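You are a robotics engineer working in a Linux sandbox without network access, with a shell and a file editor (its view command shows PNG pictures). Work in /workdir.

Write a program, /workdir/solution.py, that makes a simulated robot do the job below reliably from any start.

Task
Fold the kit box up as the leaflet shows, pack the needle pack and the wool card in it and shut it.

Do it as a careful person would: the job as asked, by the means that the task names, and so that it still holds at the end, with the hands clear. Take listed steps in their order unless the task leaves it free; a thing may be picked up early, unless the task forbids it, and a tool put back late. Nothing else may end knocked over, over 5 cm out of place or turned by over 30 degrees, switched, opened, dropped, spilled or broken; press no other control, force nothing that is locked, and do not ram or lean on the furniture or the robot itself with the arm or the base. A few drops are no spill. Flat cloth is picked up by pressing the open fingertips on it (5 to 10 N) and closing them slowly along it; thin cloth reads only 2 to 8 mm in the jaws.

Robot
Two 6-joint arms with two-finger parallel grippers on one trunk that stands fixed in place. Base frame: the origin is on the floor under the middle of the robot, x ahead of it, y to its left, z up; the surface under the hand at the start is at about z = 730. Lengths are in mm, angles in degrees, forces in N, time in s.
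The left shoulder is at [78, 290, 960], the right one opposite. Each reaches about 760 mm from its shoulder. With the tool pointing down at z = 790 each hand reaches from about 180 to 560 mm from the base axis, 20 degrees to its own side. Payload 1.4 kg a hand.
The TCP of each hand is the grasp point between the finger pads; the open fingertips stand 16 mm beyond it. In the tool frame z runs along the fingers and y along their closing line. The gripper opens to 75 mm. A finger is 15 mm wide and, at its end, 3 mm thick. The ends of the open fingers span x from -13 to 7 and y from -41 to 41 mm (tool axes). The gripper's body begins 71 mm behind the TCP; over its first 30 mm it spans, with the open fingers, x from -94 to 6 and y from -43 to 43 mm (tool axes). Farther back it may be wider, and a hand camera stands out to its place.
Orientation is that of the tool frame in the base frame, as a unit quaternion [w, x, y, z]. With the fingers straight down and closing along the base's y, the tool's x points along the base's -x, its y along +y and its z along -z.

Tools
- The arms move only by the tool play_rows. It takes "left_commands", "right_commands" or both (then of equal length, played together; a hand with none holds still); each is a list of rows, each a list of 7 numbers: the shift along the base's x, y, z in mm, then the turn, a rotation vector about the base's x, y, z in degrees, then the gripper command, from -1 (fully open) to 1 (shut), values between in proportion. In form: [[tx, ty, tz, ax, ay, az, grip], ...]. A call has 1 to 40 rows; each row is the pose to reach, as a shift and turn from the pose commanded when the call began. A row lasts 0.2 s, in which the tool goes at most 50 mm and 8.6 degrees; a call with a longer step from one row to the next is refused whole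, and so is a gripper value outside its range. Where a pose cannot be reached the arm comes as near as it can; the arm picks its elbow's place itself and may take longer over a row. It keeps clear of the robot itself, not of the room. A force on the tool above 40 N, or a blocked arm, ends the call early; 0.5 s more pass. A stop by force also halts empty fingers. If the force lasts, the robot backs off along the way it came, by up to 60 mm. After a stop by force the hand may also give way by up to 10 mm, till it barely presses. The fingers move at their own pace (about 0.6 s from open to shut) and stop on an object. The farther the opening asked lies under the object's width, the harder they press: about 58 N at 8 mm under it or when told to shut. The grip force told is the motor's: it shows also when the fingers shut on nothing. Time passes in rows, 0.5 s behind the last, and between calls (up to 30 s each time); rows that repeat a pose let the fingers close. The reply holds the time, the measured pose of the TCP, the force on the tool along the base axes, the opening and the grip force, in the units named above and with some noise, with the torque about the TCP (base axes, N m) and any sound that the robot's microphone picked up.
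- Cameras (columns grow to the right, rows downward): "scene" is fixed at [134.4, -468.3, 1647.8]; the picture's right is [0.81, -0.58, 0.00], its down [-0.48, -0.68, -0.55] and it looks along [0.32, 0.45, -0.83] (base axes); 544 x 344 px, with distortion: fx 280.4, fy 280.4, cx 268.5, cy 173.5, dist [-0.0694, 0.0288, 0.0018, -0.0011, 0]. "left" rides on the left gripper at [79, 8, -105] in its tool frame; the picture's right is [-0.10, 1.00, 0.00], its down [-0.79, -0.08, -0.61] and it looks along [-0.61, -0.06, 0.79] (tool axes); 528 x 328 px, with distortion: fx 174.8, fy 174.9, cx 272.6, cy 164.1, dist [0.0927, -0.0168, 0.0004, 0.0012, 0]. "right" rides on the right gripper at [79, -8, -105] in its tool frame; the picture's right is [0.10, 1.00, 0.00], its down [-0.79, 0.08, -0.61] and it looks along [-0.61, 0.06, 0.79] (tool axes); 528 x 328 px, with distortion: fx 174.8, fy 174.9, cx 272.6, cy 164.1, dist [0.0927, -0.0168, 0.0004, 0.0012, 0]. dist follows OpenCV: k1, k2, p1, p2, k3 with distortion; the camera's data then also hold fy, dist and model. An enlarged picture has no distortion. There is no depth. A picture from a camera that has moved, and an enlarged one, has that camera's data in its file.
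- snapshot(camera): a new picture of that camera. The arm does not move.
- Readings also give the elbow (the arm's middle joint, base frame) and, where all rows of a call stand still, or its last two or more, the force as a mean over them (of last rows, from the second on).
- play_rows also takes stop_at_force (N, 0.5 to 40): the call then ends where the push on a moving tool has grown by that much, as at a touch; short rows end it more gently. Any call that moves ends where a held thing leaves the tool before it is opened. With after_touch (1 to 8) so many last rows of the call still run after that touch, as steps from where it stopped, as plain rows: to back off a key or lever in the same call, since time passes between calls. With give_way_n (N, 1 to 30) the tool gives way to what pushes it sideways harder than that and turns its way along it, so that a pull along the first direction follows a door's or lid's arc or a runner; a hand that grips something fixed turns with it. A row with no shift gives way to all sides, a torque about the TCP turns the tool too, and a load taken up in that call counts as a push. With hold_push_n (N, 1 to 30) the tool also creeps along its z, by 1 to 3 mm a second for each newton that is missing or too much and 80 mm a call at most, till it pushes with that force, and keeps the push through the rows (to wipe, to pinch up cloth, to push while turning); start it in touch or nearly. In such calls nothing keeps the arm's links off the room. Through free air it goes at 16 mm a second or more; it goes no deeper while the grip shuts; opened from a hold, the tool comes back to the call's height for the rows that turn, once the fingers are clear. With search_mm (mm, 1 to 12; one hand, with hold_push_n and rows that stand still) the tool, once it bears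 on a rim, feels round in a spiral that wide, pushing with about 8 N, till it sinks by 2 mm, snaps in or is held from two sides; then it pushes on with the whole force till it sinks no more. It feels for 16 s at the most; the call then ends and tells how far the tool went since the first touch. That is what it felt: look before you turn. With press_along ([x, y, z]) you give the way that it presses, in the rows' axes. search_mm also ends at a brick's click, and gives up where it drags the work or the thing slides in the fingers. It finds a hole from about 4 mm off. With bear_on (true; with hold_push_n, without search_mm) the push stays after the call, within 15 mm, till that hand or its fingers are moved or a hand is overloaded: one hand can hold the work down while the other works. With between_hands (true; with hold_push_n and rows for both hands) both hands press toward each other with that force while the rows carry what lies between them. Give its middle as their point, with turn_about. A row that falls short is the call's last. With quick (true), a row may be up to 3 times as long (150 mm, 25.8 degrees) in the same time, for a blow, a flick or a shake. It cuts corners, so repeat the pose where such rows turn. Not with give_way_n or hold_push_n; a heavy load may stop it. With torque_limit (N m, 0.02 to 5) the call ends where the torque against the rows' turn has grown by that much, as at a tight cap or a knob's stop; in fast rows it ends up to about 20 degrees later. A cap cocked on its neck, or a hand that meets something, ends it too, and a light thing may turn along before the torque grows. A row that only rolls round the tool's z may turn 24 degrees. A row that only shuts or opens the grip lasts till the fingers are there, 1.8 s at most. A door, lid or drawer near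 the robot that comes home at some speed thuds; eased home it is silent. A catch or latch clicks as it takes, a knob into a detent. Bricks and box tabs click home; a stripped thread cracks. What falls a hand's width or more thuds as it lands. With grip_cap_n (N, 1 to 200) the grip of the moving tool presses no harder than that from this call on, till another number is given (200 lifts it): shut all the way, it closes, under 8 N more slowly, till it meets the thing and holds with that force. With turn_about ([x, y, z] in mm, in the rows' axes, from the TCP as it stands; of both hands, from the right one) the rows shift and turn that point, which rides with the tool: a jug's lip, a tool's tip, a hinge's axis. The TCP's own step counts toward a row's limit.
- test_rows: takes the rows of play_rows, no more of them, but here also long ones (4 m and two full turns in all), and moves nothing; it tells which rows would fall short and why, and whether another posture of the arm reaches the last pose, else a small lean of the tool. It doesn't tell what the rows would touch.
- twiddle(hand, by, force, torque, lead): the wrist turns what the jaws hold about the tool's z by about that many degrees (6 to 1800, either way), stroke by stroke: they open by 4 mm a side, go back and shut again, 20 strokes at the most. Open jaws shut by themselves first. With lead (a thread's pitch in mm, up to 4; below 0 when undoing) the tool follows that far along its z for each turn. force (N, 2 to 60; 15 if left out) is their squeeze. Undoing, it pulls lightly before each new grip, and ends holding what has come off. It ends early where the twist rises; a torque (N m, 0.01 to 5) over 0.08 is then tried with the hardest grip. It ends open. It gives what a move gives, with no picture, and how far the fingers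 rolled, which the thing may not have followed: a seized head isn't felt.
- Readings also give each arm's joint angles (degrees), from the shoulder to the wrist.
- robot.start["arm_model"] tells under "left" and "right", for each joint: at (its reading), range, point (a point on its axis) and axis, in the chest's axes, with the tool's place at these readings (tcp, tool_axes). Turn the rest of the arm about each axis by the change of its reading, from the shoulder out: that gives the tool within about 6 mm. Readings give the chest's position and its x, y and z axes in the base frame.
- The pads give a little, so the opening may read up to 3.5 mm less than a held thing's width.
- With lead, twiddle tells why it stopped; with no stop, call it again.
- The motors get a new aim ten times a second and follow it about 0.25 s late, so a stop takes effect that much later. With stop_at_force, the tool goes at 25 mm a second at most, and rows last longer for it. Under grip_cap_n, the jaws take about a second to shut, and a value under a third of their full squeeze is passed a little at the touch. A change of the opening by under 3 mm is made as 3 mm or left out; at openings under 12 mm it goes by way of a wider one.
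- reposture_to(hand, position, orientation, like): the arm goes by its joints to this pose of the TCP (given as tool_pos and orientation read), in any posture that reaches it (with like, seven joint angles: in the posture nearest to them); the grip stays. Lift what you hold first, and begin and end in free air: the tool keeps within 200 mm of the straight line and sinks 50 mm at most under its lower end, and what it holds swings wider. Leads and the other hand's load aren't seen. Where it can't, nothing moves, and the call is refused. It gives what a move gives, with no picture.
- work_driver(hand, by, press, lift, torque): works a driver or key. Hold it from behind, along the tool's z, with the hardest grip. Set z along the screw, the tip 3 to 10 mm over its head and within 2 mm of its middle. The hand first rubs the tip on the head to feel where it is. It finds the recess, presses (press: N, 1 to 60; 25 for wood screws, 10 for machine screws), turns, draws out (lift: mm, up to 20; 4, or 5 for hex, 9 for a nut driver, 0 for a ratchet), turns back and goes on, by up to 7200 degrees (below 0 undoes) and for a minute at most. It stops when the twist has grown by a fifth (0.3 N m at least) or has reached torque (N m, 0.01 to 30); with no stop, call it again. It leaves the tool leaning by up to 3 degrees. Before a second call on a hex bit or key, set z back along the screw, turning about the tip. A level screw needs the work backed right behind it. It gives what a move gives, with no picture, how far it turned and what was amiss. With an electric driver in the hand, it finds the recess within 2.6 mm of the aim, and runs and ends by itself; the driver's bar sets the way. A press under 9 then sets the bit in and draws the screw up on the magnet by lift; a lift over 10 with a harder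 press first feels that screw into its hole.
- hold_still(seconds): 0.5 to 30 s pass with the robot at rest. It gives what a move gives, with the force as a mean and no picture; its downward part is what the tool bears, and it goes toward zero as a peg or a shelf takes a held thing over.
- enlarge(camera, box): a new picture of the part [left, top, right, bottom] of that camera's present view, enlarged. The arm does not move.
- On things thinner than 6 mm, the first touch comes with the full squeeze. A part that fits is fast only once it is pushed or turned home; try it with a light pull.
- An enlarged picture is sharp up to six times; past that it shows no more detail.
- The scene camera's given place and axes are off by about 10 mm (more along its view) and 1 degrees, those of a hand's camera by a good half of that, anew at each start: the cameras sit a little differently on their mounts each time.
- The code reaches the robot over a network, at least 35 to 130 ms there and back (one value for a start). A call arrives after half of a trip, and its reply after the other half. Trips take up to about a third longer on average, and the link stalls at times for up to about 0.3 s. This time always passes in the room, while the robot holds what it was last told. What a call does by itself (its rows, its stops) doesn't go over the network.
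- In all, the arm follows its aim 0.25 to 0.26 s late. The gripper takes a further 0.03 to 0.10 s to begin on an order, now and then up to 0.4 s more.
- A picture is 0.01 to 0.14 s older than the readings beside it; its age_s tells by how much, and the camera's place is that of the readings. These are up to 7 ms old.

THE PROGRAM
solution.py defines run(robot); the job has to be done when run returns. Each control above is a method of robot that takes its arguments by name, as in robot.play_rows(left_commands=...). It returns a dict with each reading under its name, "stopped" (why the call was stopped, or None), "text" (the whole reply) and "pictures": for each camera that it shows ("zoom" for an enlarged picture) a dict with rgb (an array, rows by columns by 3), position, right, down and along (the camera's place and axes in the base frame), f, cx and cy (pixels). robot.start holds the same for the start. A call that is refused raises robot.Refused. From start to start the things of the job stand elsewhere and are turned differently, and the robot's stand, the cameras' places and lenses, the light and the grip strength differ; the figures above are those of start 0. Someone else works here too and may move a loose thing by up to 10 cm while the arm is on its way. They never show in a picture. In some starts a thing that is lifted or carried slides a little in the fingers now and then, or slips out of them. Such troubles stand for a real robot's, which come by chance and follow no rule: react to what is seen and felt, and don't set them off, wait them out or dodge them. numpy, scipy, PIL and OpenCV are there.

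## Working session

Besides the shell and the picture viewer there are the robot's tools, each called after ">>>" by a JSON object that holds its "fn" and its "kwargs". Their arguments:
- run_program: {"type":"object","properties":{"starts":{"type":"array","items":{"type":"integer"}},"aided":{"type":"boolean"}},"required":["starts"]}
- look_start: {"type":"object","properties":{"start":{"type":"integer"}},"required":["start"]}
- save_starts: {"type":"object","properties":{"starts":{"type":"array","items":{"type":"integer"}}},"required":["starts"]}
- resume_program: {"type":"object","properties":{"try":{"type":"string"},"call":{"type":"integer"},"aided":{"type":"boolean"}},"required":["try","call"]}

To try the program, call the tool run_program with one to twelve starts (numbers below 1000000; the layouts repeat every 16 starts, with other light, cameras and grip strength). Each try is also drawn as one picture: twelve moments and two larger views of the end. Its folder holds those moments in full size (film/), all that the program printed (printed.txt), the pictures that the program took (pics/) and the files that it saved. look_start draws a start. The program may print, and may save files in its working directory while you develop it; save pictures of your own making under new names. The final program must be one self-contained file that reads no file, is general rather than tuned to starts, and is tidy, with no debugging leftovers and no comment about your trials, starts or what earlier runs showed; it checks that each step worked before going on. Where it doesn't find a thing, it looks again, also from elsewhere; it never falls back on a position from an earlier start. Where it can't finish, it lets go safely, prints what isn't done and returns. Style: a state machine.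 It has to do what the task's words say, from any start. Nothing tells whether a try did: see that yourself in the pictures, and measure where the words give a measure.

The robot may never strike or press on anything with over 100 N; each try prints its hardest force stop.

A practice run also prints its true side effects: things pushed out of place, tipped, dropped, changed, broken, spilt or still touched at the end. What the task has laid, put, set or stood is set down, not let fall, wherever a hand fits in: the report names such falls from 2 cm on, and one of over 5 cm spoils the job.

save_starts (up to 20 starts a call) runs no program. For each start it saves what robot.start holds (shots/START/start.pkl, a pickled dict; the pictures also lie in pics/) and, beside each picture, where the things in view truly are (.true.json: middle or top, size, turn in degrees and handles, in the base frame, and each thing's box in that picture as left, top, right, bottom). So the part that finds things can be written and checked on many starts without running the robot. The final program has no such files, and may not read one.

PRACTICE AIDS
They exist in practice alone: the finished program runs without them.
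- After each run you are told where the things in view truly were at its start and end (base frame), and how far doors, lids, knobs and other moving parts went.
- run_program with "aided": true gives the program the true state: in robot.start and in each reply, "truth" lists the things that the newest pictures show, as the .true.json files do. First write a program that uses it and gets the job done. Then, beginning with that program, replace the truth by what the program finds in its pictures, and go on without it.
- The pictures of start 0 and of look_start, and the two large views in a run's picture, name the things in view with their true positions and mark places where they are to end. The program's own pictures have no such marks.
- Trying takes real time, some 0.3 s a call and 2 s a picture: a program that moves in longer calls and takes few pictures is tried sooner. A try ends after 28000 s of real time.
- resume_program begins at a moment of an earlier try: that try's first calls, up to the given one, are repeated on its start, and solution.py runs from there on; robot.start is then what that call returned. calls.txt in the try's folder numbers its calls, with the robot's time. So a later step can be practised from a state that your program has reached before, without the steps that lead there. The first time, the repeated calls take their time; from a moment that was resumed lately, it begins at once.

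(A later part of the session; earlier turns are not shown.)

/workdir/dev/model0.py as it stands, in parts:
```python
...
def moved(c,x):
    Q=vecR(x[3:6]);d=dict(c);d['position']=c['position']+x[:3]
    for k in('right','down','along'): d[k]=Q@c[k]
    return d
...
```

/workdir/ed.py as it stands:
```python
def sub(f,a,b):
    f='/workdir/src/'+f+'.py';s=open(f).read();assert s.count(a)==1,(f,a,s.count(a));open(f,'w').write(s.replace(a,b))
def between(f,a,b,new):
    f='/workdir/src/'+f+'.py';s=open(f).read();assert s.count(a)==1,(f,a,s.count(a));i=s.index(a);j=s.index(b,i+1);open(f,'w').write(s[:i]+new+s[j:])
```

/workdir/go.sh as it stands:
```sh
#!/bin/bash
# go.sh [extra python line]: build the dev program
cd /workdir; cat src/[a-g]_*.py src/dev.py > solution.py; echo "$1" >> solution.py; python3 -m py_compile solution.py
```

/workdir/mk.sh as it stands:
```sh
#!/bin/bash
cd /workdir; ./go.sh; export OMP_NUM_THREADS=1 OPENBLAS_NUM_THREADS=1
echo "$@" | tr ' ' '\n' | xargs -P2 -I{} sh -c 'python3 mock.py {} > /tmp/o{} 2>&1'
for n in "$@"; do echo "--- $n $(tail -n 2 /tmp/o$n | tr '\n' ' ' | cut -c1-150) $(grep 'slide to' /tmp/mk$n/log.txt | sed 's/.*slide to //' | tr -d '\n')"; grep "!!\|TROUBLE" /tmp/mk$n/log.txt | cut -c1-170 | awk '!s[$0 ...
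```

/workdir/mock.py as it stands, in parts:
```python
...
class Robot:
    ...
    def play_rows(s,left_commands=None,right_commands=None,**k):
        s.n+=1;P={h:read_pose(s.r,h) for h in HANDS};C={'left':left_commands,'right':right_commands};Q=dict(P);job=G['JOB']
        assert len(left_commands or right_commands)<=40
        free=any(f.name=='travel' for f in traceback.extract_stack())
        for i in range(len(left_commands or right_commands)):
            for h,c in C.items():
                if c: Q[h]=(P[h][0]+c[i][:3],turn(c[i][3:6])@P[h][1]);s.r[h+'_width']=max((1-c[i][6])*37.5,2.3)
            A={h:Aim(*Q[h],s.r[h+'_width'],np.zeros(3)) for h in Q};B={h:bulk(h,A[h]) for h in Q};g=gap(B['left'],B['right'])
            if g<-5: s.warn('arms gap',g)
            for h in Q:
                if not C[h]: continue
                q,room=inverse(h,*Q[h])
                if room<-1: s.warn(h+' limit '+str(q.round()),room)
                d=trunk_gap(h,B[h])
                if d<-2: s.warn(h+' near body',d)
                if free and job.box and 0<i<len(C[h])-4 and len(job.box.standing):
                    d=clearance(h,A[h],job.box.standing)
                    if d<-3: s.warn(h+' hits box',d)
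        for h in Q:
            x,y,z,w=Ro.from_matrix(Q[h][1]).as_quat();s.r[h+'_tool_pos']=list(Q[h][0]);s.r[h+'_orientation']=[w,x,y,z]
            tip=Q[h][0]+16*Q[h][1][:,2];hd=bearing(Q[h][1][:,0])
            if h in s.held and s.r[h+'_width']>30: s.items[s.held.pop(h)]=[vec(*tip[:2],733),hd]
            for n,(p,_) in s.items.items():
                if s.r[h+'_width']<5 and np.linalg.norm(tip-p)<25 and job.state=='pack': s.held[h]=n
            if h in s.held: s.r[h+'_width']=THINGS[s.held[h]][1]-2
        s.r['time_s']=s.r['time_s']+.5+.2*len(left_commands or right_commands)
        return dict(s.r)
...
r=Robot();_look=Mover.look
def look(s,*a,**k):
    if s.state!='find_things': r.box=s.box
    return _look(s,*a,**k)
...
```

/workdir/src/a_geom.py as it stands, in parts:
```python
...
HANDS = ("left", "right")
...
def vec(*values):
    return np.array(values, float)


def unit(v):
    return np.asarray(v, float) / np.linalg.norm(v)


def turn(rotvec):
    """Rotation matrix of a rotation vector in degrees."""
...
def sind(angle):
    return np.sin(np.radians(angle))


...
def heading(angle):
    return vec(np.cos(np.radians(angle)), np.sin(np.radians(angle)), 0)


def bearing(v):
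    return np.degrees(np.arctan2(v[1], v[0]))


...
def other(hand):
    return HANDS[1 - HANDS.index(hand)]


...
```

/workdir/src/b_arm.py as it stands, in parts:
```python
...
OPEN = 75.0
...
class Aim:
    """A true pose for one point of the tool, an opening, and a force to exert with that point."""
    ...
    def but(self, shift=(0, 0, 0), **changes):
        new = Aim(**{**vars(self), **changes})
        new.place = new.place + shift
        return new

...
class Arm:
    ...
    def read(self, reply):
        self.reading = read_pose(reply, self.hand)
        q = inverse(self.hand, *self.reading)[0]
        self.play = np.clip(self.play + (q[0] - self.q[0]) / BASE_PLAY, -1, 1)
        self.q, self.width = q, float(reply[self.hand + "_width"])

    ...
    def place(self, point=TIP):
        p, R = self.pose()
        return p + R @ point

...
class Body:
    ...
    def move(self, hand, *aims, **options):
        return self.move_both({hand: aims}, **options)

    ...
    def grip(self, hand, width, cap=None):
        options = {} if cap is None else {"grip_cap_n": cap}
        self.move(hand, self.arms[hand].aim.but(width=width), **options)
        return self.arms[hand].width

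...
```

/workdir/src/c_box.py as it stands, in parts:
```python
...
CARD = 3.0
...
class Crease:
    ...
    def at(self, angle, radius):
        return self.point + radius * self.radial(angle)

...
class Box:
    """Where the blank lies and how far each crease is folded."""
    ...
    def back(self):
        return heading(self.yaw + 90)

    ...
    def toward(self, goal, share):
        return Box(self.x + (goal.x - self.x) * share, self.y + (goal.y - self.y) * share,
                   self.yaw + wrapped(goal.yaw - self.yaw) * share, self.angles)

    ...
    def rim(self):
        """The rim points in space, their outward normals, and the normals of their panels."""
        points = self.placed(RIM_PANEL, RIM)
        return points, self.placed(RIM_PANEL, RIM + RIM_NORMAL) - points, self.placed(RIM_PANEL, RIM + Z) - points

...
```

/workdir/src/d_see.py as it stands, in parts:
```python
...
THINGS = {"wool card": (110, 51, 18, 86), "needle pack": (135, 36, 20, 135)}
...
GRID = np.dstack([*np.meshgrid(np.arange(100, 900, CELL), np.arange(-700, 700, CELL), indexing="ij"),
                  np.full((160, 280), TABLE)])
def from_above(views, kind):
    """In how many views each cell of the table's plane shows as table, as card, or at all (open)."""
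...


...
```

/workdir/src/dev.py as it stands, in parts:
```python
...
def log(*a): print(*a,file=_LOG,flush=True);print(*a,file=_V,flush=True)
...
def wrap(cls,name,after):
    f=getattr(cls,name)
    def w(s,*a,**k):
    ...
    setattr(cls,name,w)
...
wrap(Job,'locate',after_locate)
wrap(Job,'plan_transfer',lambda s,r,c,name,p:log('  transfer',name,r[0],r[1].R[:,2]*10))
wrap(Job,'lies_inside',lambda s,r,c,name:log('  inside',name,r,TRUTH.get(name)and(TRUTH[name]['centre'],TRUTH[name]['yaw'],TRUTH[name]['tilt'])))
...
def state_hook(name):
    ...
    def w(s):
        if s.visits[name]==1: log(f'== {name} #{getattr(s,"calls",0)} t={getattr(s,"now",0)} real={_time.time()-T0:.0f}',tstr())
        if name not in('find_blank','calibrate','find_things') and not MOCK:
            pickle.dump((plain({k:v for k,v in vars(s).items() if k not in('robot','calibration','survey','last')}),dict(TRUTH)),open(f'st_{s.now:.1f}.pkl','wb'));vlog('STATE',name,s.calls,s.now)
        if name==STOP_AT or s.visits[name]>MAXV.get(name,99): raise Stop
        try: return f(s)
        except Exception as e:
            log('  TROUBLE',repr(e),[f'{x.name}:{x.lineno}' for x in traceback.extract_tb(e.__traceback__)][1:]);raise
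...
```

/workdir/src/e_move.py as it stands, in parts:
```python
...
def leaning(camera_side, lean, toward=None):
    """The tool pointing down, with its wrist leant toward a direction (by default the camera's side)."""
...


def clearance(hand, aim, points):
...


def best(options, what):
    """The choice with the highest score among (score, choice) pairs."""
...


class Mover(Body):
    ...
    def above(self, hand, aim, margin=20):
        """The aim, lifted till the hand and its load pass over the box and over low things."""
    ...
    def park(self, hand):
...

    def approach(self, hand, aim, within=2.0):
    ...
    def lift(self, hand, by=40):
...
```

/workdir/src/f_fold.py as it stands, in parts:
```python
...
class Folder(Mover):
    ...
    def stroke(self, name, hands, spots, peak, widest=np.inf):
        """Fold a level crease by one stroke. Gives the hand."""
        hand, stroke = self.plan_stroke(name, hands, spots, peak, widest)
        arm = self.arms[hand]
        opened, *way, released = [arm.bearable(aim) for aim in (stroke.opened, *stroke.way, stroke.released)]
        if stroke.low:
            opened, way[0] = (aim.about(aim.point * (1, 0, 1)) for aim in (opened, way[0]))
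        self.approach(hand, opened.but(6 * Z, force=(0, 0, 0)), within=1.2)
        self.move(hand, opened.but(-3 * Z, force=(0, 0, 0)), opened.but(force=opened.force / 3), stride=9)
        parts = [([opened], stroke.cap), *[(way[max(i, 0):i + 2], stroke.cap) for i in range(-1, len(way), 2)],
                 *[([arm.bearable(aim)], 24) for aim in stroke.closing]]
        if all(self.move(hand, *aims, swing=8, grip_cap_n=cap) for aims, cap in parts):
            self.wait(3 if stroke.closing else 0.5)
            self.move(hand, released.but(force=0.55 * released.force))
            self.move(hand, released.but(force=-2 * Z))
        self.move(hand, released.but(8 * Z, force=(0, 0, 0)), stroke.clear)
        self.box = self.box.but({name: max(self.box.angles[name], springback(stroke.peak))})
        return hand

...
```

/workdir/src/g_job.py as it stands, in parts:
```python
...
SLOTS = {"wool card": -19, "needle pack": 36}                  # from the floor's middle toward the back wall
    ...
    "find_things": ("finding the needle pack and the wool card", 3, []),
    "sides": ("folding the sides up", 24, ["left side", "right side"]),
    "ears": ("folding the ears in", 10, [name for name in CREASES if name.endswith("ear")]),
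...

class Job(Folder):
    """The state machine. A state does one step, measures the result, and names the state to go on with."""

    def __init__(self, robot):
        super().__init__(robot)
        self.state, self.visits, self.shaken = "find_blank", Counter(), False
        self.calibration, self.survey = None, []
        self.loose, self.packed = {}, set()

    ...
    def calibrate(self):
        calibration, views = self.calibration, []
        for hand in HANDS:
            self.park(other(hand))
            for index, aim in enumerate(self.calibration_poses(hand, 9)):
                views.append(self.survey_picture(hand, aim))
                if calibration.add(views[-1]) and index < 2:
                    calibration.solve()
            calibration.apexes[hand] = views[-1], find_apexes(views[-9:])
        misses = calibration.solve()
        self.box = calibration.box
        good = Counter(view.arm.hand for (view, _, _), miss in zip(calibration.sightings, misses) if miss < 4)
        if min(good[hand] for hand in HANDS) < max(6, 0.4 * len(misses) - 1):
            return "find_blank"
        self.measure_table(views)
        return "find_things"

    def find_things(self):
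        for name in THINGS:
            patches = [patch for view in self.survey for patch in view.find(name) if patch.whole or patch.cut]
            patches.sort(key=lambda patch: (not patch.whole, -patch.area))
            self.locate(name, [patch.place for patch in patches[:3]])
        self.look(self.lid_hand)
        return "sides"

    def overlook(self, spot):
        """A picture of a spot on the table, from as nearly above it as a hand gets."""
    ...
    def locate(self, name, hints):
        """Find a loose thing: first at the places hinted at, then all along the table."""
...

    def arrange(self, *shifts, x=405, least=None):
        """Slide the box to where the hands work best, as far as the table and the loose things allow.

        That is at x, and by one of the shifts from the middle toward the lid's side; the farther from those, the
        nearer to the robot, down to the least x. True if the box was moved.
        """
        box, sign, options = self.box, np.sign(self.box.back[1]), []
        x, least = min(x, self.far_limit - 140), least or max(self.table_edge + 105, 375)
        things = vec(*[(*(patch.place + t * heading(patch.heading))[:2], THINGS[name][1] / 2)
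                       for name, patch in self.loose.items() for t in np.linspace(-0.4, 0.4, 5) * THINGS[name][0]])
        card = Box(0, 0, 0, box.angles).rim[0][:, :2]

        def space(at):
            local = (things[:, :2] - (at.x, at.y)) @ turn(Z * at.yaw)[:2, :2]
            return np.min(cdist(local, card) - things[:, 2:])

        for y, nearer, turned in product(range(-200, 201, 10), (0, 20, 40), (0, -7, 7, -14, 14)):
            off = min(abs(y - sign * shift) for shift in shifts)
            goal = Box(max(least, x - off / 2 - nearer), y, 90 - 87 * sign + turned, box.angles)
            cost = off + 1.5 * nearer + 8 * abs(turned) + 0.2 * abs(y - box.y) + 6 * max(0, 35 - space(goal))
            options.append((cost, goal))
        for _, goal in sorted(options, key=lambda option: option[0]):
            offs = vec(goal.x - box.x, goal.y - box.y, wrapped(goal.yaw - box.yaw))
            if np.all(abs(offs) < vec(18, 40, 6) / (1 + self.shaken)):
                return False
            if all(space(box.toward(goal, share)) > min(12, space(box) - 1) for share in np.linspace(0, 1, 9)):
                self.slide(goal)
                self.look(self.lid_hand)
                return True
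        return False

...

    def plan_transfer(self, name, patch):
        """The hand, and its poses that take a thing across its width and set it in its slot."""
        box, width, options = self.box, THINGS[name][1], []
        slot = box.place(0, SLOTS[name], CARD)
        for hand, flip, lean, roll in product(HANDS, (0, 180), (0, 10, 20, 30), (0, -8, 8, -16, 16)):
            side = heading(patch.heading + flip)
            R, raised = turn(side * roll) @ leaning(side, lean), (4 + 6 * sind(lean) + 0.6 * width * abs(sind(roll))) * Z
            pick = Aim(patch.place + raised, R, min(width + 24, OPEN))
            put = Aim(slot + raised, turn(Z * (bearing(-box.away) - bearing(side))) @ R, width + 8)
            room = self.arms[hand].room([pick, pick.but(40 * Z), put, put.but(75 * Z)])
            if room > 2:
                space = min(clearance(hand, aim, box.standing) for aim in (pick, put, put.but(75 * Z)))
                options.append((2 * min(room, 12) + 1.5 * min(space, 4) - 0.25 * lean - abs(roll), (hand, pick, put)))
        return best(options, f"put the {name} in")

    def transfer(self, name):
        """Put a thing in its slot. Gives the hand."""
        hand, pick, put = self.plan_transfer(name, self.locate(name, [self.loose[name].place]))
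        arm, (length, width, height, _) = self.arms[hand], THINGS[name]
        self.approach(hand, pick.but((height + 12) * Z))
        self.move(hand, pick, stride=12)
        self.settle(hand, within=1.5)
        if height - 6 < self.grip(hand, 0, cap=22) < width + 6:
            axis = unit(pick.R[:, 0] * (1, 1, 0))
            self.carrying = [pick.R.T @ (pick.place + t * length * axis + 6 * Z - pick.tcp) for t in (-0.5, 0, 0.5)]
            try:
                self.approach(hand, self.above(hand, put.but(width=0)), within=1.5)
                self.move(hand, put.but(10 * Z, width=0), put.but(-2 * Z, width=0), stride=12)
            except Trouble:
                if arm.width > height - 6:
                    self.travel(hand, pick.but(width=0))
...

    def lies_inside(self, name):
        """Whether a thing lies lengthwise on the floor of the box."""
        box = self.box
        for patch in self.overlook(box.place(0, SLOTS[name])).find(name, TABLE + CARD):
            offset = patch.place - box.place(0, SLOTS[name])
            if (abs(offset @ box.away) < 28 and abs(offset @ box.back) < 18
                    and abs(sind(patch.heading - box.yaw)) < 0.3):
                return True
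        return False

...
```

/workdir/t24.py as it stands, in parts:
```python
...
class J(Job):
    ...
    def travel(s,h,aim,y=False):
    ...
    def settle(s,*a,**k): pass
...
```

View /workdir/v/a.png

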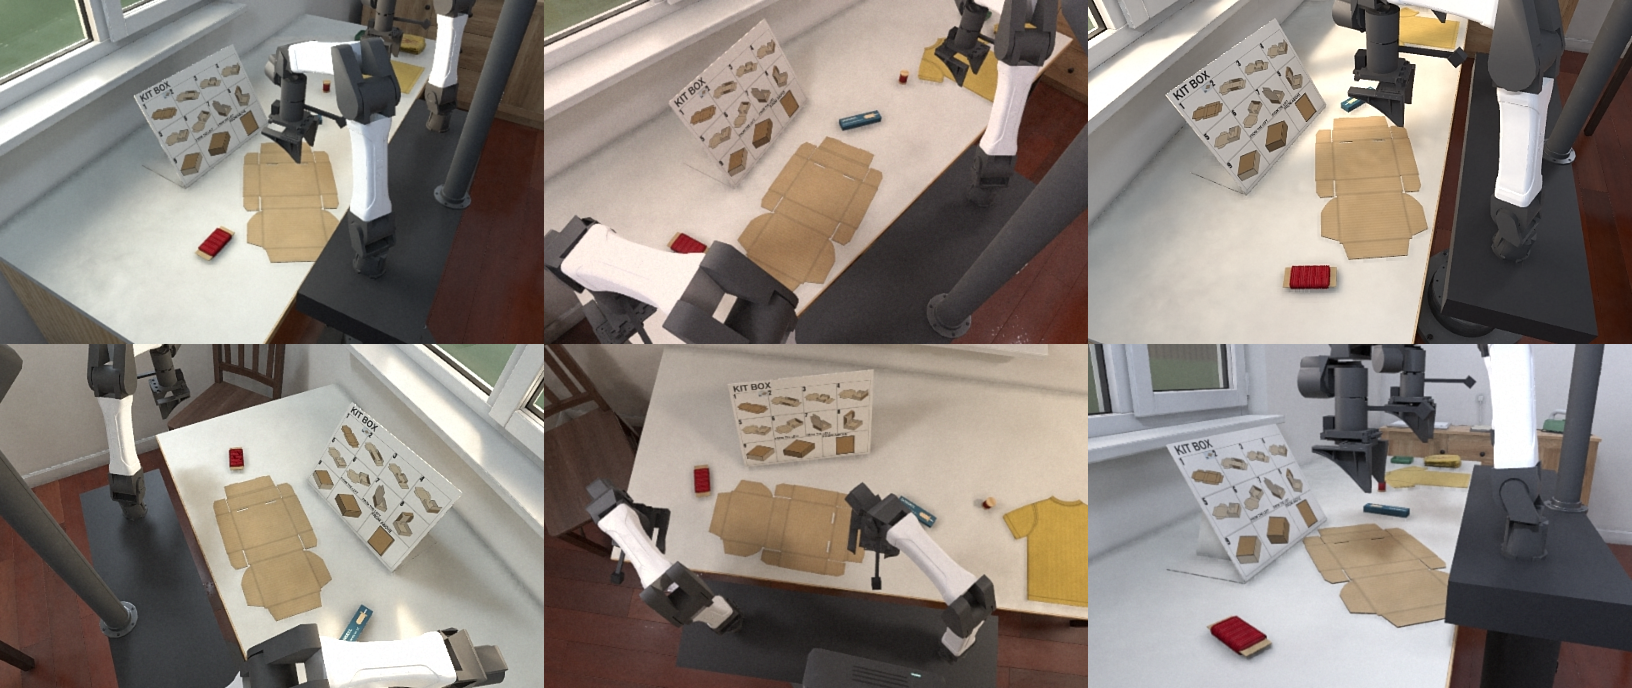

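```bash
cd /workdir && python3 - <<'EOF'
from ed import *
sub('g_job','''    "sides": (''','''    "make_room": ("making room for the blank", 8, []),
    "sides": (''')
sub('g_job','''        self.look(self.lid_hand)
        return "sides"

    def overlook''','''        self.look(self.lid_hand)
        return "make_room"

    def overlook''')
sub('g_job','''class Job(Folder):''','''def footprint(name, patch):
    """Discs (x, y, radius) that cover a thing."""
    length, width = THINGS[name][:2]
    return vec(*[(*(patch.place + t * length * heading(patch.heading))[:2], width / 2)
                 for t in np.linspace(-0.4, 0.4, 5)])


def takings(name, patch):
    """The poses that take a thing across its width, each with a mark for how upright it is."""
    width = THINGS[name][1]
    for flip, lean, roll in product((0, 180), (0, 10, 20, 30), (0, -8, 8, -16, 16)):
        side, raised = heading(patch.heading + flip), 4 + 6 * sind(lean) + 0.6 * width * abs(sind(roll))
        yield (-0.25 * lean - abs(roll), side,
               Aim(patch.place + raised * Z, turn(side * roll) @ leaning(side, lean), min(width + 24, OPEN)))


class Job(Folder):''')
between('g_job','    def arrange(self','''        for y, nearer, turned in''','''    def space(self, at, discs=None):
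        """How far the card would be from the loose things, or from other discs, if the box lay elsewhere."""
        if discs is None:
            discs = np.vstack([footprint(name, patch) for name, patch in self.loose.items()])
        return np.min(cdist(discs[:, :2], at.rim[0][:, :2]) - discs[:, 2:])

    def take_up(self, hand, name, pick):
        """Grip a thing. False if the jaws do not hold it."""
        _, width, height, _ = THINGS[name]
        self.park(other(hand))
        self.approach(hand, pick.but((height + 12) * Z))
        self.move(hand, pick, stride=12)
        self.settle(hand, within=1.5)
        return height - 6 < self.grip(hand, 0, cap=22) < width + 6

    def set_free(self, hand, name):
        arm = self.arms[hand]
        self.move(hand, arm.aim.but(width=min(max(arm.width, THINGS[name][1]) + 9, OPEN)))
        self.lift(hand, 60)

    def plan_shove(self, name, lane):
        """The hand, the grip and the shortest shift over bare table that get a thing out of the blank's lane."""
        patch, cells = self.loose[name], GRID[..., :2].reshape(-1, 2)
        discs = footprint(name, patch)
        bare = from_above(self.survey, "table") > 0.7 * from_above(self.survey, "open")
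        taken = cells[~bare.ravel() & (cdist(cells, discs[:, :2]).min(1) > discs[0, 2] + 35)]
        hand = "left" if patch.place[1] > 0 else "right"
        for shift in sorted((vec(*step, 0) for step in product(range(-240, 241, 20), repeat=2)), key=np.linalg.norm):
            if (self.space(lane, discs + shift) > 50 and max(discs[:, 0]) + shift[0] < self.far_limit - 30
                    and min(cdist(discs[:, :2] + t * shift[:2], taken).min() for t in (0.5, 1)) > discs[0, 2] + 25):
                options = [(mark, (hand, pick, shift)) for mark, _, pick in takings(name, patch)
                           if self.arms[hand].room([pick.but(way + up * Z) for way in (0, shift) for up in (0, 60)]) > 6]
                if options:
                    return best(options, f"shift the {name}")

    def make_room(self):
        sign = np.sign(self.box.back[1])
        lane = Box(max(self.table_edge + 105, 385), -15 * sign, 90 - 87 * sign)
        for name, patch in self.loose.items():
            plan = self.space(lane, footprint(name, patch)) < 30 and self.plan_shove(name, lane)
            if plan and self.visits["make_room"] < 6:
                hand, pick, shift = plan
                if self.take_up(hand, name, pick):
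                    self.move(hand, pick.but(shift, width=0), stride=12)
                self.set_free(hand, name)
                self.locate(name, [patch.place + shift, patch.place])
                return "make_room"
        return "sides"

    def arrange(self, *shifts, x=405, least=None):
        """Slide the box to where the hands work best, as far as the table and the loose things allow.

        That is at x, and by one of the shifts from the middle toward the lid's side; the farther from those, the
        nearer to the robot, down to the least x. True if the box was moved.
        """
        box, sign, options = self.box, np.sign(self.box.back[1]), []
        x, least = min(x, self.far_limit - 140), least or max(self.table_edge + 105, 375)
''')
s=open('src/g_job.py').read()
s=s.replace('35 - space(goal))','35 - self.space(goal))').replace('''            if all(space(box.toward(goal, share)) > min(12, space(box) - 1) for share in np.linspace(0, 1, 9)):''','''            if min(self.space(box.toward(goal, t)) for t in np.linspace(0, 1, 9)) > min(12, self.space(box) - 1):''')
open('src/g_job.py','w').write(s)
sub('g_job','''        return np.min(cdist(discs[:, :2], at.rim[0][:, :2]) - discs[:, 2:])''','''        card = (self.box.rim[0] - self.box.place(0, 0)) @ turn(Z * (self.box.yaw - at.yaw)) + (at.x, at.y, 0)
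        return np.min(cdist(discs[:, :2], card[:, :2]) - discs[:, 2:])''')
between('g_job','    def plan_transfer(','    def lies_inside(','''    def plan_transfer(self, name, patch):
        """The hand, and its poses that take a thing and set it in its slot."""
        box, options = self.box, []
        shift = box.place(0, SLOTS[name], CARD) - patch.place
        for hand, (mark, side, pick) in product(HANDS, takings(name, patch)):
            put = pick.but(shift, R=turn(Z * (bearing(-box.away) - bearing(side))) @ pick.R, width=THINGS[name][1] + 8)
            room = self.arms[hand].room([pick, pick.but(40 * Z), put, put.but(75 * Z)])
            if room > 2:
                space = min(clearance(hand, aim, box.standing) for aim in (pick, put, put.but(75 * Z)))
                options.append((2 * min(room, 12) + 1.5 * min(space, 4) + mark, (hand, pick, put)))
        return best(options, f"put the {name} in")

    def transfer(self, name):
        """Put a thing in its slot. Gives the hand."""
        hand, pick, put = self.plan_transfer(name, self.locate(name, [self.loose[name].place]))
        length, _, height, _ = THINGS[name]
        if self.take_up(hand, name, pick):
            axis = unit(pick.R[:, 0] * (1, 1, 0))
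            self.carrying = [pick.R.T @ (pick.place + t * length * axis + 6 * Z - pick.tcp) for t in (-0.5, 0, 0.5)]
            try:
                self.approach(hand, self.above(hand, put.but(width=0)), within=1.5)
                self.move(hand, put.but(10 * Z, width=0), put.but(-2 * Z, width=0), stride=12)
            except Trouble:
                if self.arms[hand].width > height - 6:
                    self.travel(hand, pick.but(width=0))
            self.carrying = []
        self.set_free(hand, name)
        return hand

''')
sub('f_fold','''        self.approach(hand, opened.but(6 * Z''','''        self.park(other(hand))
        self.approach(hand, opened.but(6 * Z''')
sub('dev',"wrap(Job,'plan_transfer'","wrap(Job,'plan_shove',lambda s,r,c,name,l:log('  shove',name,r and (r[0],r[2])))\nwrap(Job,'plan_transfer'")
sub('dev',"if name not in('find_blank','calibrate','find_things')","if name not in('find_blank','calibrate','find_things','make_room')")
s=open('mock.py').read().replace("job.state=='pack'","job.state in('pack','make_room')").replace("[vec(*tip[:2],733),hd]","[vec(*tip[:2],733 if job.state=='pack' else 730),hd]")
open('mock.py','w').write(s)
EOF
sed -i "s/grep 'slide to' \/tmp\/mk\$n\/log.txt | sed 's\/.\*slide to \/\/'/grep 'slide to\\\\|shove' \/tmp\/mk\$n\/log.txt | sed 's\/.*slide to \/\/;s\/array\/\/'/" mk.sh; ./mk.sh 1 2 5 6 4 9
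```

```text
--- 1 The box is folded, packed and shut. mock ok 815 calls    shove wool card ('left', ([-100.,  120.,    0.]))(370,-80,3)(400,-60,3)(395,30,3)(405,-50,3)
    !! left near body -2 calibrate/survey_picture/travel 1008
--- 2 The box is folded, packed and shut. mock ok 795 calls    shove wool card ('left', ([-220.,  140.,    0.]))(390,-120,3)(400,40,3)(405,-50,3)
--- 5 Not done: folding the ears in, folding the front wall up, folding the wall top over, locking the inner wall, folding the wings and the flap of the lid   shove needle pack None(380,140,177)(400,140,177)(375,130,177)
  TROUBLE Trouble('the right hand cannot reach a pose that it needs') ['ears:1787', 'fold_ears:1778', 'w:1959', 'fold_ear:1345', 'move:352', 'move_both:359']
    !! right limit [ 33.  60.  57.  65.  90. 119.] -1 fold_ear/approach/settle 407
    !! right limit [ 33.  61.  58.  63.  90. 119.] -1 ears/fold_ears/fold_ear 1342
    !! right limit [ 33.  61.  59.  62.  90. 119.] -1 ears/fold_ears/fold_ear 1342
    !! right limit [ 33.  62.  60.  60.  90. 119.] -1 ears/fold_ears/fold_ear 1342
    !! right limit [ 33.  62.  60.  60.  90. 119.] -1 fold_ears/fold_ear/grip 411
    !! right limit [ 33.  63.  61.  60.  91. 120.] -2 stand_clear/let_go 1029
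    !! right limit [ 33.  59.  57.  65.  90. 119.] -1 ears/fold_ears/travel 1008
--- 6 The box is folded, packed and shut. mock ok 810 calls    shove needle pack ('right', ([-100., -120.,    0.]))(400,110,3)(402,50,3)(397,-40,3)
    !! left near body -5 calibrate/survey_picture/travel 1008
--- 4 The box is folded, packed and shut. mock ok 822 calls    shove needle pack ('right', ([-100.,  -80.,    0.]))(350,-40,3)(400,-40,3)(385,10,3)(400,-40,3)
--- 9 The box is folded, packed and shut. mock ok 817 calls    shove needle pack None(380,100,3)(400,100,3)(405,50,3)(375,20,3)(390,-50,3)
    !! arms gap -5 back_wall/lift_lid 1456
```

```bash
cd /workdir && python3 - <<'EOF'
from ed import *
sub('g_job','''bare = from_above(self.survey, "table") > 0.7 * from_above(self.survey, "open")''','''bare = from_above(self.survey, "table") > 0.5 + 0.3 * from_above(self.survey, "open")''')
sub('g_job','''        hand = "left" if patch.place[1] > 0 else "right"
        for shift in''','''        hand, farthest = "left" if patch.place[1] > 0 else "right", max(self.far_limit - 30 - max(discs[:, 0]), 0)
        for shift in''')
sub('g_job','''> 50 and max(discs[:, 0]) + shift[0] < self.far_limit - 30''','''> 42 and shift[0] <= farthest''')
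sub('g_job','''footprint(name, patch)) < 30 and''','''footprint(name, patch)) < 27 and''')
EOF
./mk.sh 5 9 2 11 12 15 0 3 7 10 13 14
```

```text
--- 5 The box is folded, packed and shut. mock ok 821 calls    shove needle pack ('right', ([-200., -180.,    0.]))(390,120,177)(385,-10,177)(405,50,177)
--- 9 The box is folded, packed and shut. mock ok 822 calls    shove needle pack ('right', ([   0., -200.,    0.]))(380,100,3)(400,100,3)(405,50,3)(405,-50,3)
--- 2 The box is folded, packed and shut. mock ok 793 calls    shove wool card ('left', ([  0., 100.,   0.]))(390,-120,3)(375,-10,3)(405,-50,3)
--- 11 The box is folded, packed and shut. mock ok 788 calls  (355,-50,3)(400,-50,3)(375,-20,3)(405,-50,3)
--- 12 The box is folded, packed and shut. mock ok 817 calls  (340,-20,3)(410,-20,3)(380,0,3)(390,-50,3)(410,-50,3)
    !! right near body -8 calibrate/survey_picture/travel 1008
--- 15 The box is folded, packed and shut. mock ok 814 calls    shove needle pack ('right', ([-20., -80.,   0.]))(370,80,3)(420,60,3)(395,-30,3)(420,-50,3)
    !! right near body -3 locate/overlook/travel 1008
    !! left near body -4 arrange_for/arrange/slide 1240
--- 0 The box is folded, packed and shut. mock ok 858 calls  (390,120,3)(460,100,3)(405,50,3)(405,-20,3)(460,-50,3)(405,-30,3)
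    !! right hits box -4 look/park/travel 1008
--- 3 The box is folded, packed and shut. mock ok 828 calls  (375,90,177)(460,70,177)(405,20,177)(460,50,177)(405,30,177)
    !! left near body -7 arrange_for/arrange/slide 1240
    !! left near body -11 look/park/travel 1008
--- 7 The box is folded, packed and shut. mock ok 792 calls  (385,-110,3)(420,-60,3)(375,-10,3)(405,-50,3)
--- 10 The box is folded, packed and shut. mock ok 874 calls  (390,120,3)(475,10,3)(420,50,3)(420,-50,3)(390,-50,3)(475,-50,3)(420,-30,3)
--- 13 The box is folded, packed and shut. mock ok 782 calls  (390,120,3)(405,50,3)(400,-40,3)
--- 14 The box is folded, packed and shut. mock ok 873 calls    shove wool card ('left', ([60.,  0.,  0.]))(390,-120,3)(460,-70,3)(405,-10,3)(405,-50,3)(460,-70,3)(405,-30,3)
    !! left near body -3 arrange_for/arrange/slide 1240
    !! left near body -10 arrange/look/travel 1008
```

```bash
cd /workdir && ./go.sh "STOP_AT='sides'
_ps=Job.plan_shove
def ps(s,n,l):
    t,o=from_above(s.survey,'table'),from_above(s.survey,'open');im=np.dstack([o*10,t*10,(t>.5+.3*o)*255]).astype('u1')[::-1,::-1];cv2.imwrite('/workdir/v/a.png',cv2.resize(im,None,fx=4,fy=4,interpolation=0));return _ps(s,n,l)
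Job.plan_shove=ps" && python3 mock.py 9 | tail -n 3; grep found /tmp/mk9/log.txt
```

```text
mock ok 56 calls
  found wool card [465.9 472.5] 154 None calls 3
  found needle pack [ 400.2 -234.2] 173 None calls 3
  found needle pack [ 394.3 -434.9] 173 None calls 5
```

View /workdir/v/a.png

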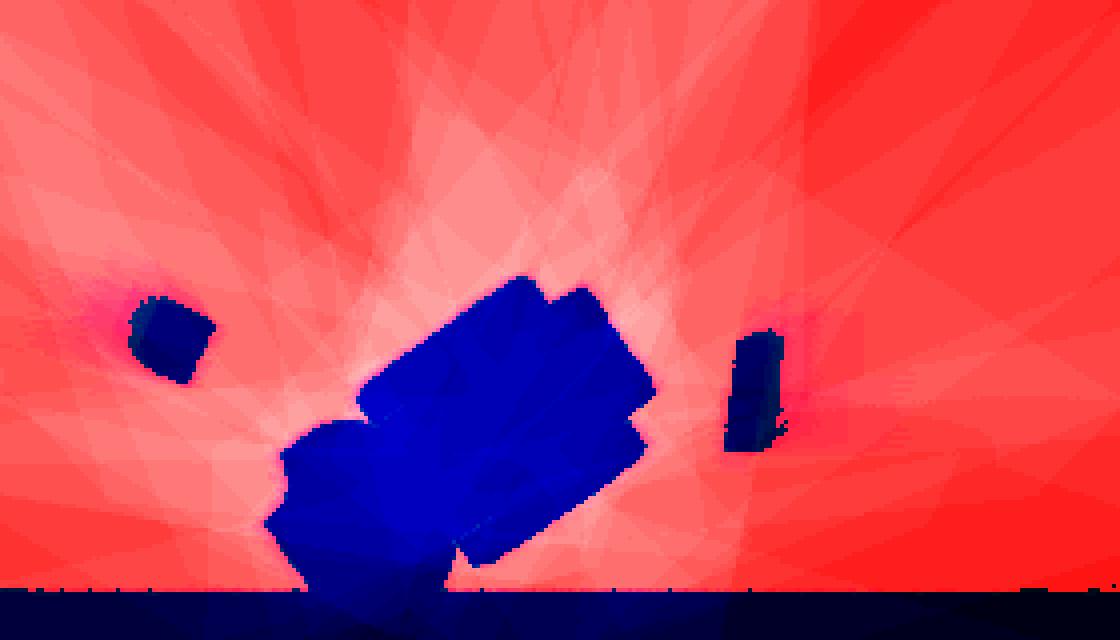

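```bash
cd /workdir && python3 - <<'EOF'
from ed import *
sub('g_job','discs[0, 2] + 35)]','discs[0, 2] + 55)]')
sub('g_job','0.5 + 0.3 * from_above','0.5 + 0.2 * from_above')
EOF
./mk.sh 9 5; ./go.sh "STOP_AT='front_wall'"
```

```text
--- 9 The box is folded, packed and shut. mock ok 827 calls    shove needle pack ('right', ([  0., -40.,   0.]))(380,100,3)(400,100,3)(405,50,3)(395,-30,3)
--- 5 The box is folded, packed and shut. mock ok 820 calls    shove needle pack ('right', ([   0., -140.,    0.]))(390,120,177)(385,-10,177)(405,50,177)
```

>>> {"fn": "run_program", "kwargs": {"starts": [8,15], "aided": true}}

```text
start 8: the program ran to its end; ended at 281 s after 119 calls; force stops 0; side effects: none; picture: runs/072_start8/film.png
truly, at the start (base frame, mm): kit box middle [512.0, 70.0, 731.0], turned -173.0 degrees; needle pack middle [659.0, -326.0, 740.0], turned 150.0 degrees; kit box inside top [512.0, 68.0, 733.0], turned -173.0 degrees; wool card middle [578.0, 352.0, 739.0], turned -74.0 degrees; thread reel middle [677.0, -540.0, 751.0], turned -90.0 degrees; kit box lid flap middle [545.0, -220.0, 731.0], turned to 0.0 degrees (shut 90.0, open 0.0); kit box right lid wing middle [434.0, -143.0, 731.0], turned to 0.0 degrees (shut 90.0, open 0.0); yellow t-shirt middle [565.0, -810.0, 732.0], its own corners (two of the hem, then the upper outer ends) [[383.0, -945.0, 732.0], [383.0, -676.0, 735.0], [653.0, -601.0, 733.0], [653.0, -1019.0, 733.0]], the middle of its top edge [726.0, -810.0, 732.0], 100% lying open; kit box inner wall middle [493.0, 228.0, 731.0], turned to -0.0 degrees (shut 90.0, open 0.0); kit box right front ear middle [388.0, 159.0, 731.0], turned to -0.0 degrees (shut 90.0, open 0.0)
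truly, at the end (base frame, mm): kit box middle [512.0, 70.0, 731.0], turned -173.0 degrees; needle pack middle [659.0, -326.0, 740.0], turned 150.0 degrees; kit box inside top [512.0, 68.0, 733.0], turned -173.0 degrees; wool card middle [578.0, 352.0, 739.0], turned -74.0 degrees; kit box right front ear middle [388.0, 159.0, 731.0], turned to -0.0 degrees (shut 90.0, open 0.0); kit box inner wall middle [493.0, 228.0, 731.0], turned to -0.0 degrees (shut 90.0, open 0.0); kit box right lid wing middle [434.0, -143.0, 731.0], turned to 0.0 degrees (shut 90.0, open 0.0); kit box wall top middle [496.0, 200.0, 731.0], turned to -0.0 degrees (shut 90.0, open 0.0)
truly, parts that move: kit box lid flap turns from 90 (shut) to 0 (open) degrees: 0 at the start, 0 to 0 on the way, 0 at the end; kit box right lid wing turns from 90 (shut) to 0 (open) degrees: 0 at the start, 0 to 0 on the way, 0 at the end; kit box inner wall turns from 90 (shut) to 0 (open) degrees: -0 at the start, -0 to -0 on the way, -0 at the end; kit box right front ear turns from 90 (shut) to 0 (open) degrees: -0 at the start, -0 to -0 on the way, -0 at the end; kit box right side turns from 90 (shut) to 0 (open) degrees: -0 at the start, -0 to -0 on the way, -0 at the end; kit box wall top turns from 90 (shut) to 0 (open) degrees: -0 at the start, -0 to -0 on the way, -0 at the end; kit box front wall turns from 90 (shut) to 0 (open) degrees: -0 at the start, -0 to -0 on the way, -0 at the end; kit box right back ear turns from 90 (shut) to 0 (open) degrees: 0 at the start, 0 to 0 on the way, 0 at the end
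While calibrating the arms on the blank: the left hand was stopped on its way.
While finding the needle pack and the wool card: the box does not show as it should.
While finding the needle pack and the wool card: no way was found to look at the box.
While finding the needle pack and the wool card: the box does not show as it should.
Not done: finding the needle pack and the wool card, making room for the blank, folding the sides up, folding the ears in, folding the front wall up, folding the wall top over, locking the inner wall, folding the wings and the flap of the lid, folding the back wall up, packing the box, shutting the lid

start 15: the program ran to its end; ended at 1006 s after 500 calls; force stops 1, the hardest at 40 N; side effects: none; picture: runs/072_start15/film.png
truly, at the start (base frame, mm): kit box middle [443.0, 50.0, 731.0], turned -23.0 degrees; needle pack middle [490.0, -221.0, 740.0], turned -45.0 degrees; kit box inside top [443.0, 52.0, 733.0], turned -23.0 degrees; wool card middle [515.0, 435.0, 739.0], turned -1.0 degrees; kit box left back ear middle [379.0, 187.0, 731.0], turned to 0.0 degrees (shut 90.0, open 0.0); kit box left lid wing middle [427.0, 276.0, 731.0], turned to 0.0 degrees (shut 90.0, open 0.0); kit box back wall middle [482.0, 144.0, 731.0], turned to -0.0 degrees (shut 90.0, open 0.0); kit box left side middle [339.0, 93.0, 731.0], turned to -0.0 degrees (shut 90.0, open 0.0); kit box lid middle [520.0, 234.0, 731.0], turned to 0.0 degrees (shut 90.0, open 0.0); kit box left front ear middle [300.0, -1.0, 731.0], turned to -0.0 degrees (shut 90.0, open 0.0); kit box inner wall middle [381.0, -97.0, 731.0], turned to -0.0 degrees (shut 90.0, open 0.0); kit box wall top middle [392.0, -71.0, 731.0], turned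 to -0.0 degrees (shut 90.0, open 0.0); kit box front wall middle [403.0, -44.0, 731.0], turned to -0.0 degrees (shut 90.0, open 0.0); kit box lid flap middle [556.0, 319.0, 731.0], turned to 0.0 degrees (shut 90.0, open 0.0); kit box right back ear middle [585.0, 100.0, 731.0], turned to 0.0 degrees (shut 90.0, open 0.0); kit box right lid wing middle [615.0, 197.0, 731.0], turned to 0.0 degrees (shut 90.0, open 0.0)
truly, at the end (base frame, mm): kit box middle [397.0, -19.0, 732.0], turned 2.0 degrees; needle pack middle [490.0, -300.0, 740.0], turned -45.0 degrees; kit box inside top [397.0, -17.0, 733.0], turned 2.0 degrees; wool card middle [515.0, 435.0, 739.0], turned -1.0 degrees; kit box left front ear middle [342.0, -94.0, 759.0], turned to 92.0 degrees (shut 90.0, open 0.0); kit box left side middle [309.0, -23.0, 757.0], turned to 86.6 degrees (shut 90.0, open 0.0); kit box right front ear middle [459.0, -89.0, 759.0], turned to 91.4 degrees (shut 90.0, open 0.0); kit box right side middle [485.0, -15.0, 757.0], turned to 86.8 degrees (shut 90.0, open 0.0); kit box left back ear middle [335.0, 51.0, 759.0], turned to 91.4 degrees (shut 90.0, open 0.0); kit box right back ear middle [454.0, 56.0, 759.0], turned to 91.5 degrees (shut 90.0, open 0.0); kit box front wall middle [402.0, -121.0, 732.0], turned to 0.4 degrees (shut 90.0, open 0.0); kit box back wall middle [393.0, 83.0, 732.0], turned to -0.4 degrees (shut 90.0, open 0.0); kit box wall top middle [403.0, -150.0, 732.0], turned to -0.3 degrees (shut 90.0, open 0.0); kit box inner wall middle [404.0, -178.0, 732.0], turned to 0.3 degrees (shut 90.0, open 0.0); kit box lid middle [389.0, 180.0, 731.0], turned to 0.3 degrees (shut 90.0, open 0.0); kit box left lid wing middle [288.0, 179.0, 732.0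], turned to 0.4 degrees (shut 90.0, open 0.0)
truly, parts that move: kit box left back ear turns from 90 (shut) to 0 (open) degrees: 0 at the start, -36.9 to 156.6 on the way, 91.4 at the end; kit box left lid wing turns from 90 (shut) to 0 (open) degrees: 0 at the start, 0 to 0.5 on the way, 0.4 at the end; kit box back wall turns from 90 (shut) to 0 (open) degrees: -0 at the start, -2 to 0.6 on the way, -0.4 at the end; kit box left side turns from 90 (shut) to 0 (open) degrees: -0 at the start, -0 to 151.2 on the way, 86.6 at the end; kit box lid turns from 90 (shut) to 0 (open) degrees: 0 at the start, -0.3 to 2.1 on the way, 0.3 at the end; kit box left front ear turns from 90 (shut) to 0 (open) degrees: -0 at the start, -36.6 to 157.1 on the way, 92 at the end; kit box inner wall turns from 90 (shut) to 0 (open) degrees: -0 at the start, -0 to 1.1 on the way, 0.3 at the end; kit box wall top turns from 90 (shut) to 0 (open) degrees: -0 at the start, -0.5 to 0.6 on the way, -0.3 at the end
```

```bash
cd /workdir && cut -c1-220 runs/072_start8/log.txt; cut -c1-200 runs/072_start15/log.txt
```

```text
== find_blank #0 t=0 real=0 [512, 70] -173.0 t0 
== calibrate #4 t=7.9 real=5 [512, 70] -173.0 t0 
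  NOTE survey_picture/travel:1008  left hand out of reach, approached as far as the arm can: row 11 (row 11: the arm would meet the robot's body;
  TROUBLE Trouble('the left hand was stopped on its way') ['w:1959', 'calibrate:1637', 'survey_picture:1598', 'travel:1009']
  calib 25 [1.5 2.2 1.8 1.5 1.7 4.8 2.7 2.3 2.4 2.5 5.4 1.8 2.5 3.3 2.4 2.8 2.2 1.4 1.6 2.8 2.  0.4 1.9 2.2 1.3]
  edge 365.0 far 701 find_things [ 526.5   62.8 -174.3] [512, 70] -173.0 t0 
== find_things #62 t=145.9 real=83 [512, 70] -173.0 t0 
  found wool card [596.2 344.3] 106 [18.2 -7.7 -0.2] calls 5
  found needle pack [ 670.  -337.3] 149 [ 11.  -11.3  -1.2] calls 2
  TROUBLE Trouble('the box does not show as it should') ['find_things:1654', 'w:1959', 'look:1087']
  found wool card [596.7 344.1] 105 [18.7 -7.9 -0.6] calls 3
  found needle pack [ 670.1 -337.1] 149 [ 11.1 -11.1  -1.2] calls 2
  TROUBLE Trouble('no way was found to look at the box') ['find_things:1654', 'w:1959', 'look:1073', 'best:952']
  found wool card [596.6 344.3] 105 [18.6 -7.7 -0.9] calls 3
  found needle pack [ 670.1 -337.1] 149 [ 11.1 -11.1  -1.1] calls 2
  TROUBLE Trouble('the box does not show as it should') ['find_things:1654', 'w:1959', 'look:1087']
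END find_things #119 t=281.1 real=158 [512, 70] -173.0 t0  ([578.0, 352.0, 739.0], -74.0) ([659.0, -326.0, 740.0], 150.0)
== find_blank #0 t=0 real=0 [443, 50] -23.0 t0 
== calibrate #4 t=5.1 real=4 [443, 50] -23.0 t0 
  calib 18 [2.7 2.3 1.4 1.7 2.5 0.9 1.7 1.8 1.4 2.2 1.8 2.1 2.2 2.1 1.6 1.5 3.  1.4]
  edge 250.0 far 672 find_things [438.1  53.5 -22. ] [443, 50] -23.0 t0 
== find_things #51 t=108.0 real=64 [443, 50] -23.0 t0 
  found wool card [504.4 441.4] 0 [-10.6   6.4   1.3] calls 6
  found needle pack [ 488.8 -217.8] 136 [-1.2  3.2  0.9] calls 2
  see l (437,53,-22) err[-6.2  2.7  1.3] q0.99/173/1
== make_room #63 t=139.9 real=79 [443, 50] -23.0 t0 
  shove needle pack ('right', array([  0., -80.,   0.]))
  found needle pack [ 490.  -298.4] 136 [-0.   1.6  0.7] calls 2
== sides #74 t=163.7 real=89 [443, 50] -23.0 t0 
  slide to (370,80,3)
  see l (395,80,-9) err[-7.4  2.3  1.2] q1.00/151/1
  slide to (370,80,3)
  see l (377,80,0) err[-7.2  2.6  0.4] q1.00/123/1
  stroke rs l cam+1 tilt0 roll33 d10 peak39 N20 room28
  see l (373,79,1) err[-4.8  0.5  1.6] rs=15/14 q1.00/335/2
  stroke rs l cam+1 tilt0 roll33 d14 peak57 N22 room30
  see l (367,81,0) err[-5.2  0.1  1.5] rs=19/18 q1.00/340/2
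  stroke rs l cam+1 tilt0 roll33 d15 peak62 N23 room37
  see l (362,83,0) err[-5.6  0.6  1.2] rs=26/26 q0.99/333/2
  stroke rs l cam+1 tilt0 roll33 d14 peak69 N23 room38
  see l (360,83,0) err[-5.9  0.9  1.2] rs=32/32 q0.98/328/2
  stroke rs l cam+1 tilt0 roll45 d16 peak94 N20 room39
  see l (359,85,0) err[-6.7  2.9  1.1] rs=53/52 q1.00/212/2
  sweep_side #205-223
  see l (348,83,3) err[-5.7  2.5  1.4] rs=88/86 rfe=-13/-12 rbe=-14/-13 q0.99/234/2
  slide to (410,60,3)
  see l (408,59,2) err[-6.3  1.6  0.3] q1.00/135/1
  stroke ls l cam+1 tilt0 roll33 d10 peak39 N23 room14
  see l (407,60,2) err[-6.4  3.2  0.4] ls=7/8 q1.00/284/2
  stroke ls l cam+1 tilt0 roll33 d13 peak48 N23 room14
  see l (407,61,3) err[-5.4  3.6  0.5] ls=20/20 q0.99/267/2
  stroke ls l cam+1 tilt0 roll33 d15 peak63 N23 room14
  see l (409,60,3) err[-5.3  2.6  0.6] ls=25/26 q0.99/334/2
  stroke ls l cam+1 tilt0 roll33 d14 peak68 N23 room13
  NOTE stroke/<genexpr>:1289 row 2 (left hand): the force on the tool passed its limit a
  see l (415,61,3) err[-5.3  2.8  0.6] ls=27/28 q0.99/338/2
  stroke ls l cam+1 tilt15 roll45 d14 peak86 N23 room4
  see l (425,59,2) err[-6.2  4.4  0.9] ls=39/39 q1.00/251/2
  stroke ls l cam+1 tilt0 roll33 d20 peak130 N23 room8
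  see l (423,57,2) err[-5.7  2.2  0.6] ls=71/71 q0.99/273/2
  sweep_side #366-381
  see l (428,59,1) err[-2.8  4.   0.7] ls=86/88 lfe=-15/-16 lbe=-17/-16 q0.97/314/2
== ears #387 t=733.8 real=404 [431, 55] 0.0 t0 lbe=-16 lfe=-16 ls=88 rbe=-12 rfe=-12 rs=85
  slide to (405,50,3)
  see l (406,50,3) err[-5.4  1.7  1.2] q0.95/114/1
  fold_ear #411-423
  fold_ear #423-434
  see l (404,50,3) err[-7.2  2.5  1.2] rbe=90/92 lbe=90/92 rs=88/87 ls=87/87 q0.92/464/3
  slide to (390,-20,3)
  see l (393,-17,3) err[-5.   1.6  1.1] q0.99/155/1
  fold_ear #469-480
  fold_ear #480-491
  see r (392,-16,3) err[-4.5  2.8  0.9] rfe=90/91 lfe=90/92 rs=86/87 ls=87/87 q0.95/355/3
== front_wall #500 t=1006.0 real=585 [397, -19] 2.0 t0 lbe=91 lfe=92 ls=87 rbe=92 rfe=91 rs=87
END front_wall #500 t=1006.0 real=585 [397, -19] 2.0 t0 lbe=91 lfe=92 ls=87 rbe=92 rfe=91 rs=87 ([515.0, 435.0, 739.0], -1.0) ([490.0, -300.0, 740.0], -45.0)
```

```bash
cd /workdir && cat t16.py; cat dev/vt.py; ls runs/072_start8/*.pkl | tr '\n' ' ' | sed 's/runs\/072_start8\///g'; grep -n "row 11" runs/072_start8/calls_log.txt | cut -c1-300
```

```text
exec(open('dev/vt.py').read())
run=sys.argv[1];ims=[]
for n in sys.argv[2:]:
    f=sorted(x for x in glob.glob(f'runs/{run}*/p*.pkl') if int(x[-8:-4])>=int(n))[0]
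    d=pickle.load(open(f,'rb'));a=Arm.__new__(Arm);vars(a).update(d['arms'][d['hand']]);v=View(a,d['pic'],d['other']);B=Box(*d['box']);T=tbox(list(d['truth'].values()),B.angles)[0]
    B=Box(B.x,B.y,B.yaw,T.angles);F=Fit([v],B).search().refine();box,c=F.model(F.values);print(f,F.share,F.count)
    ims+=[paint(v,box,c[0],False),paint(v)]
sheet(ims,2)
import pickle,json,glob,time,sys
from PIL import Image
for f in('a_geom','b_arm','c_box','d_see'): exec(open(f'/workdir/src/{f}.py').read())
np.set_printoptions(precision=1,suppress=True,linewidth=200)
def load(i):
    s=pickle.load(open(f'/workdir/shots/{i}/start.pkl','rb'));T={}
    for f in glob.glob(f'/workdir/shots/{i}/pics/*.true.json'):
        t=json.load(open(f));T.update({x['name']:x for x in(t['things'] if isinstance(t,dict) else t)})
    return s,T
def paint(v,box=None,cam=None,classes=True,k=1):
    im=np.clip(v.rgb,0,255).astype('u1')
    if classes:
        im=im//2
        for m,c in((v.table,(60,60,127)),(v.card,(0,127,0)),(v.things['wool card'],(127,0,127)),(v.things['needle pack'],(0,127,127)),(~v.open,(60,0,0))): im[m]+=np.array(c,'u1')
    im=cv2.resize(im,None,fx=k,fy=k,interpolation=cv2.INTER_CUBIC)
    if box:
        d=v.drawn(box,cam or v.camera(),k).astype('u1');im[(cv2.dilate(d,np.ones((3,3)))-d)>0]=(255,255,0) if classes else (0,0,255)
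    return im
def sheet(ims,cols,name='a',scale=1):
    ims=ims+[0*ims[0]]*(-len(ims)%cols);a=np.vstack([np.hstack(ims[i:i+cols]) for i in range(0,len(ims),cols)])
    Image.fromarray(cv2.resize(a,None,fx=scale,fy=scale,interpolation=cv2.INTER_AREA)).save(f'/workdir/v/{name}.png')
def tbox(truth,old=None):
    t=truth['things'] if isinstance(truth,dict) else truth;T={x['name']:x for x in t};k=T['kit box']
    box=Box(k['centre'][0],k['centre'][1],k['yaw'],old)
    for n in CREASES:
        if 'kit box '+n in T: box.angles[n]=T['kit box '+n]['now']
    return box,T


NONE=np.zeros((0,4))
def kept(path,h):
    d=pickle.load(open(path,'rb'));a=Arm.__new__(Arm);vars(a).update(d['arms'][h]);return View(a,d['pic'],NONE),d
p0002.pkl p0004.pkl p0007.pkl p0009.pkl p0011.pkl p0013.pkl p0016.pkl p0018.pkl p0023.pkl p0026.pkl p0028.pkl p0030.pkl p0033.pkl p0036.pkl p0038.pkl p0040.pkl p0042.pkl p0046.pkl p0048.pkl p0050.pkl p0052.pkl p0054.pkl p0056.pkl p0058.pkl p0060.pkl p0062.pkl p0067.pkl p0069.pkl p0073.pkl p0075.pkl p0077.pkl p0079.pkl p0081.pkl p0086.pkl p0088.pkl p0092.pkl p0094.pkl p0096.pkl p0098.pkl p0103.pkl p0105.pkl p0109.pkl p0111.pkl p0113.pkl p0115.pkl p0117.pkl 11:  NOTE survey_picture/travel:1008  left hand out of reach, approached as far as the arm can: row 11 (row 11: the arm would meet the robot's body;
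```

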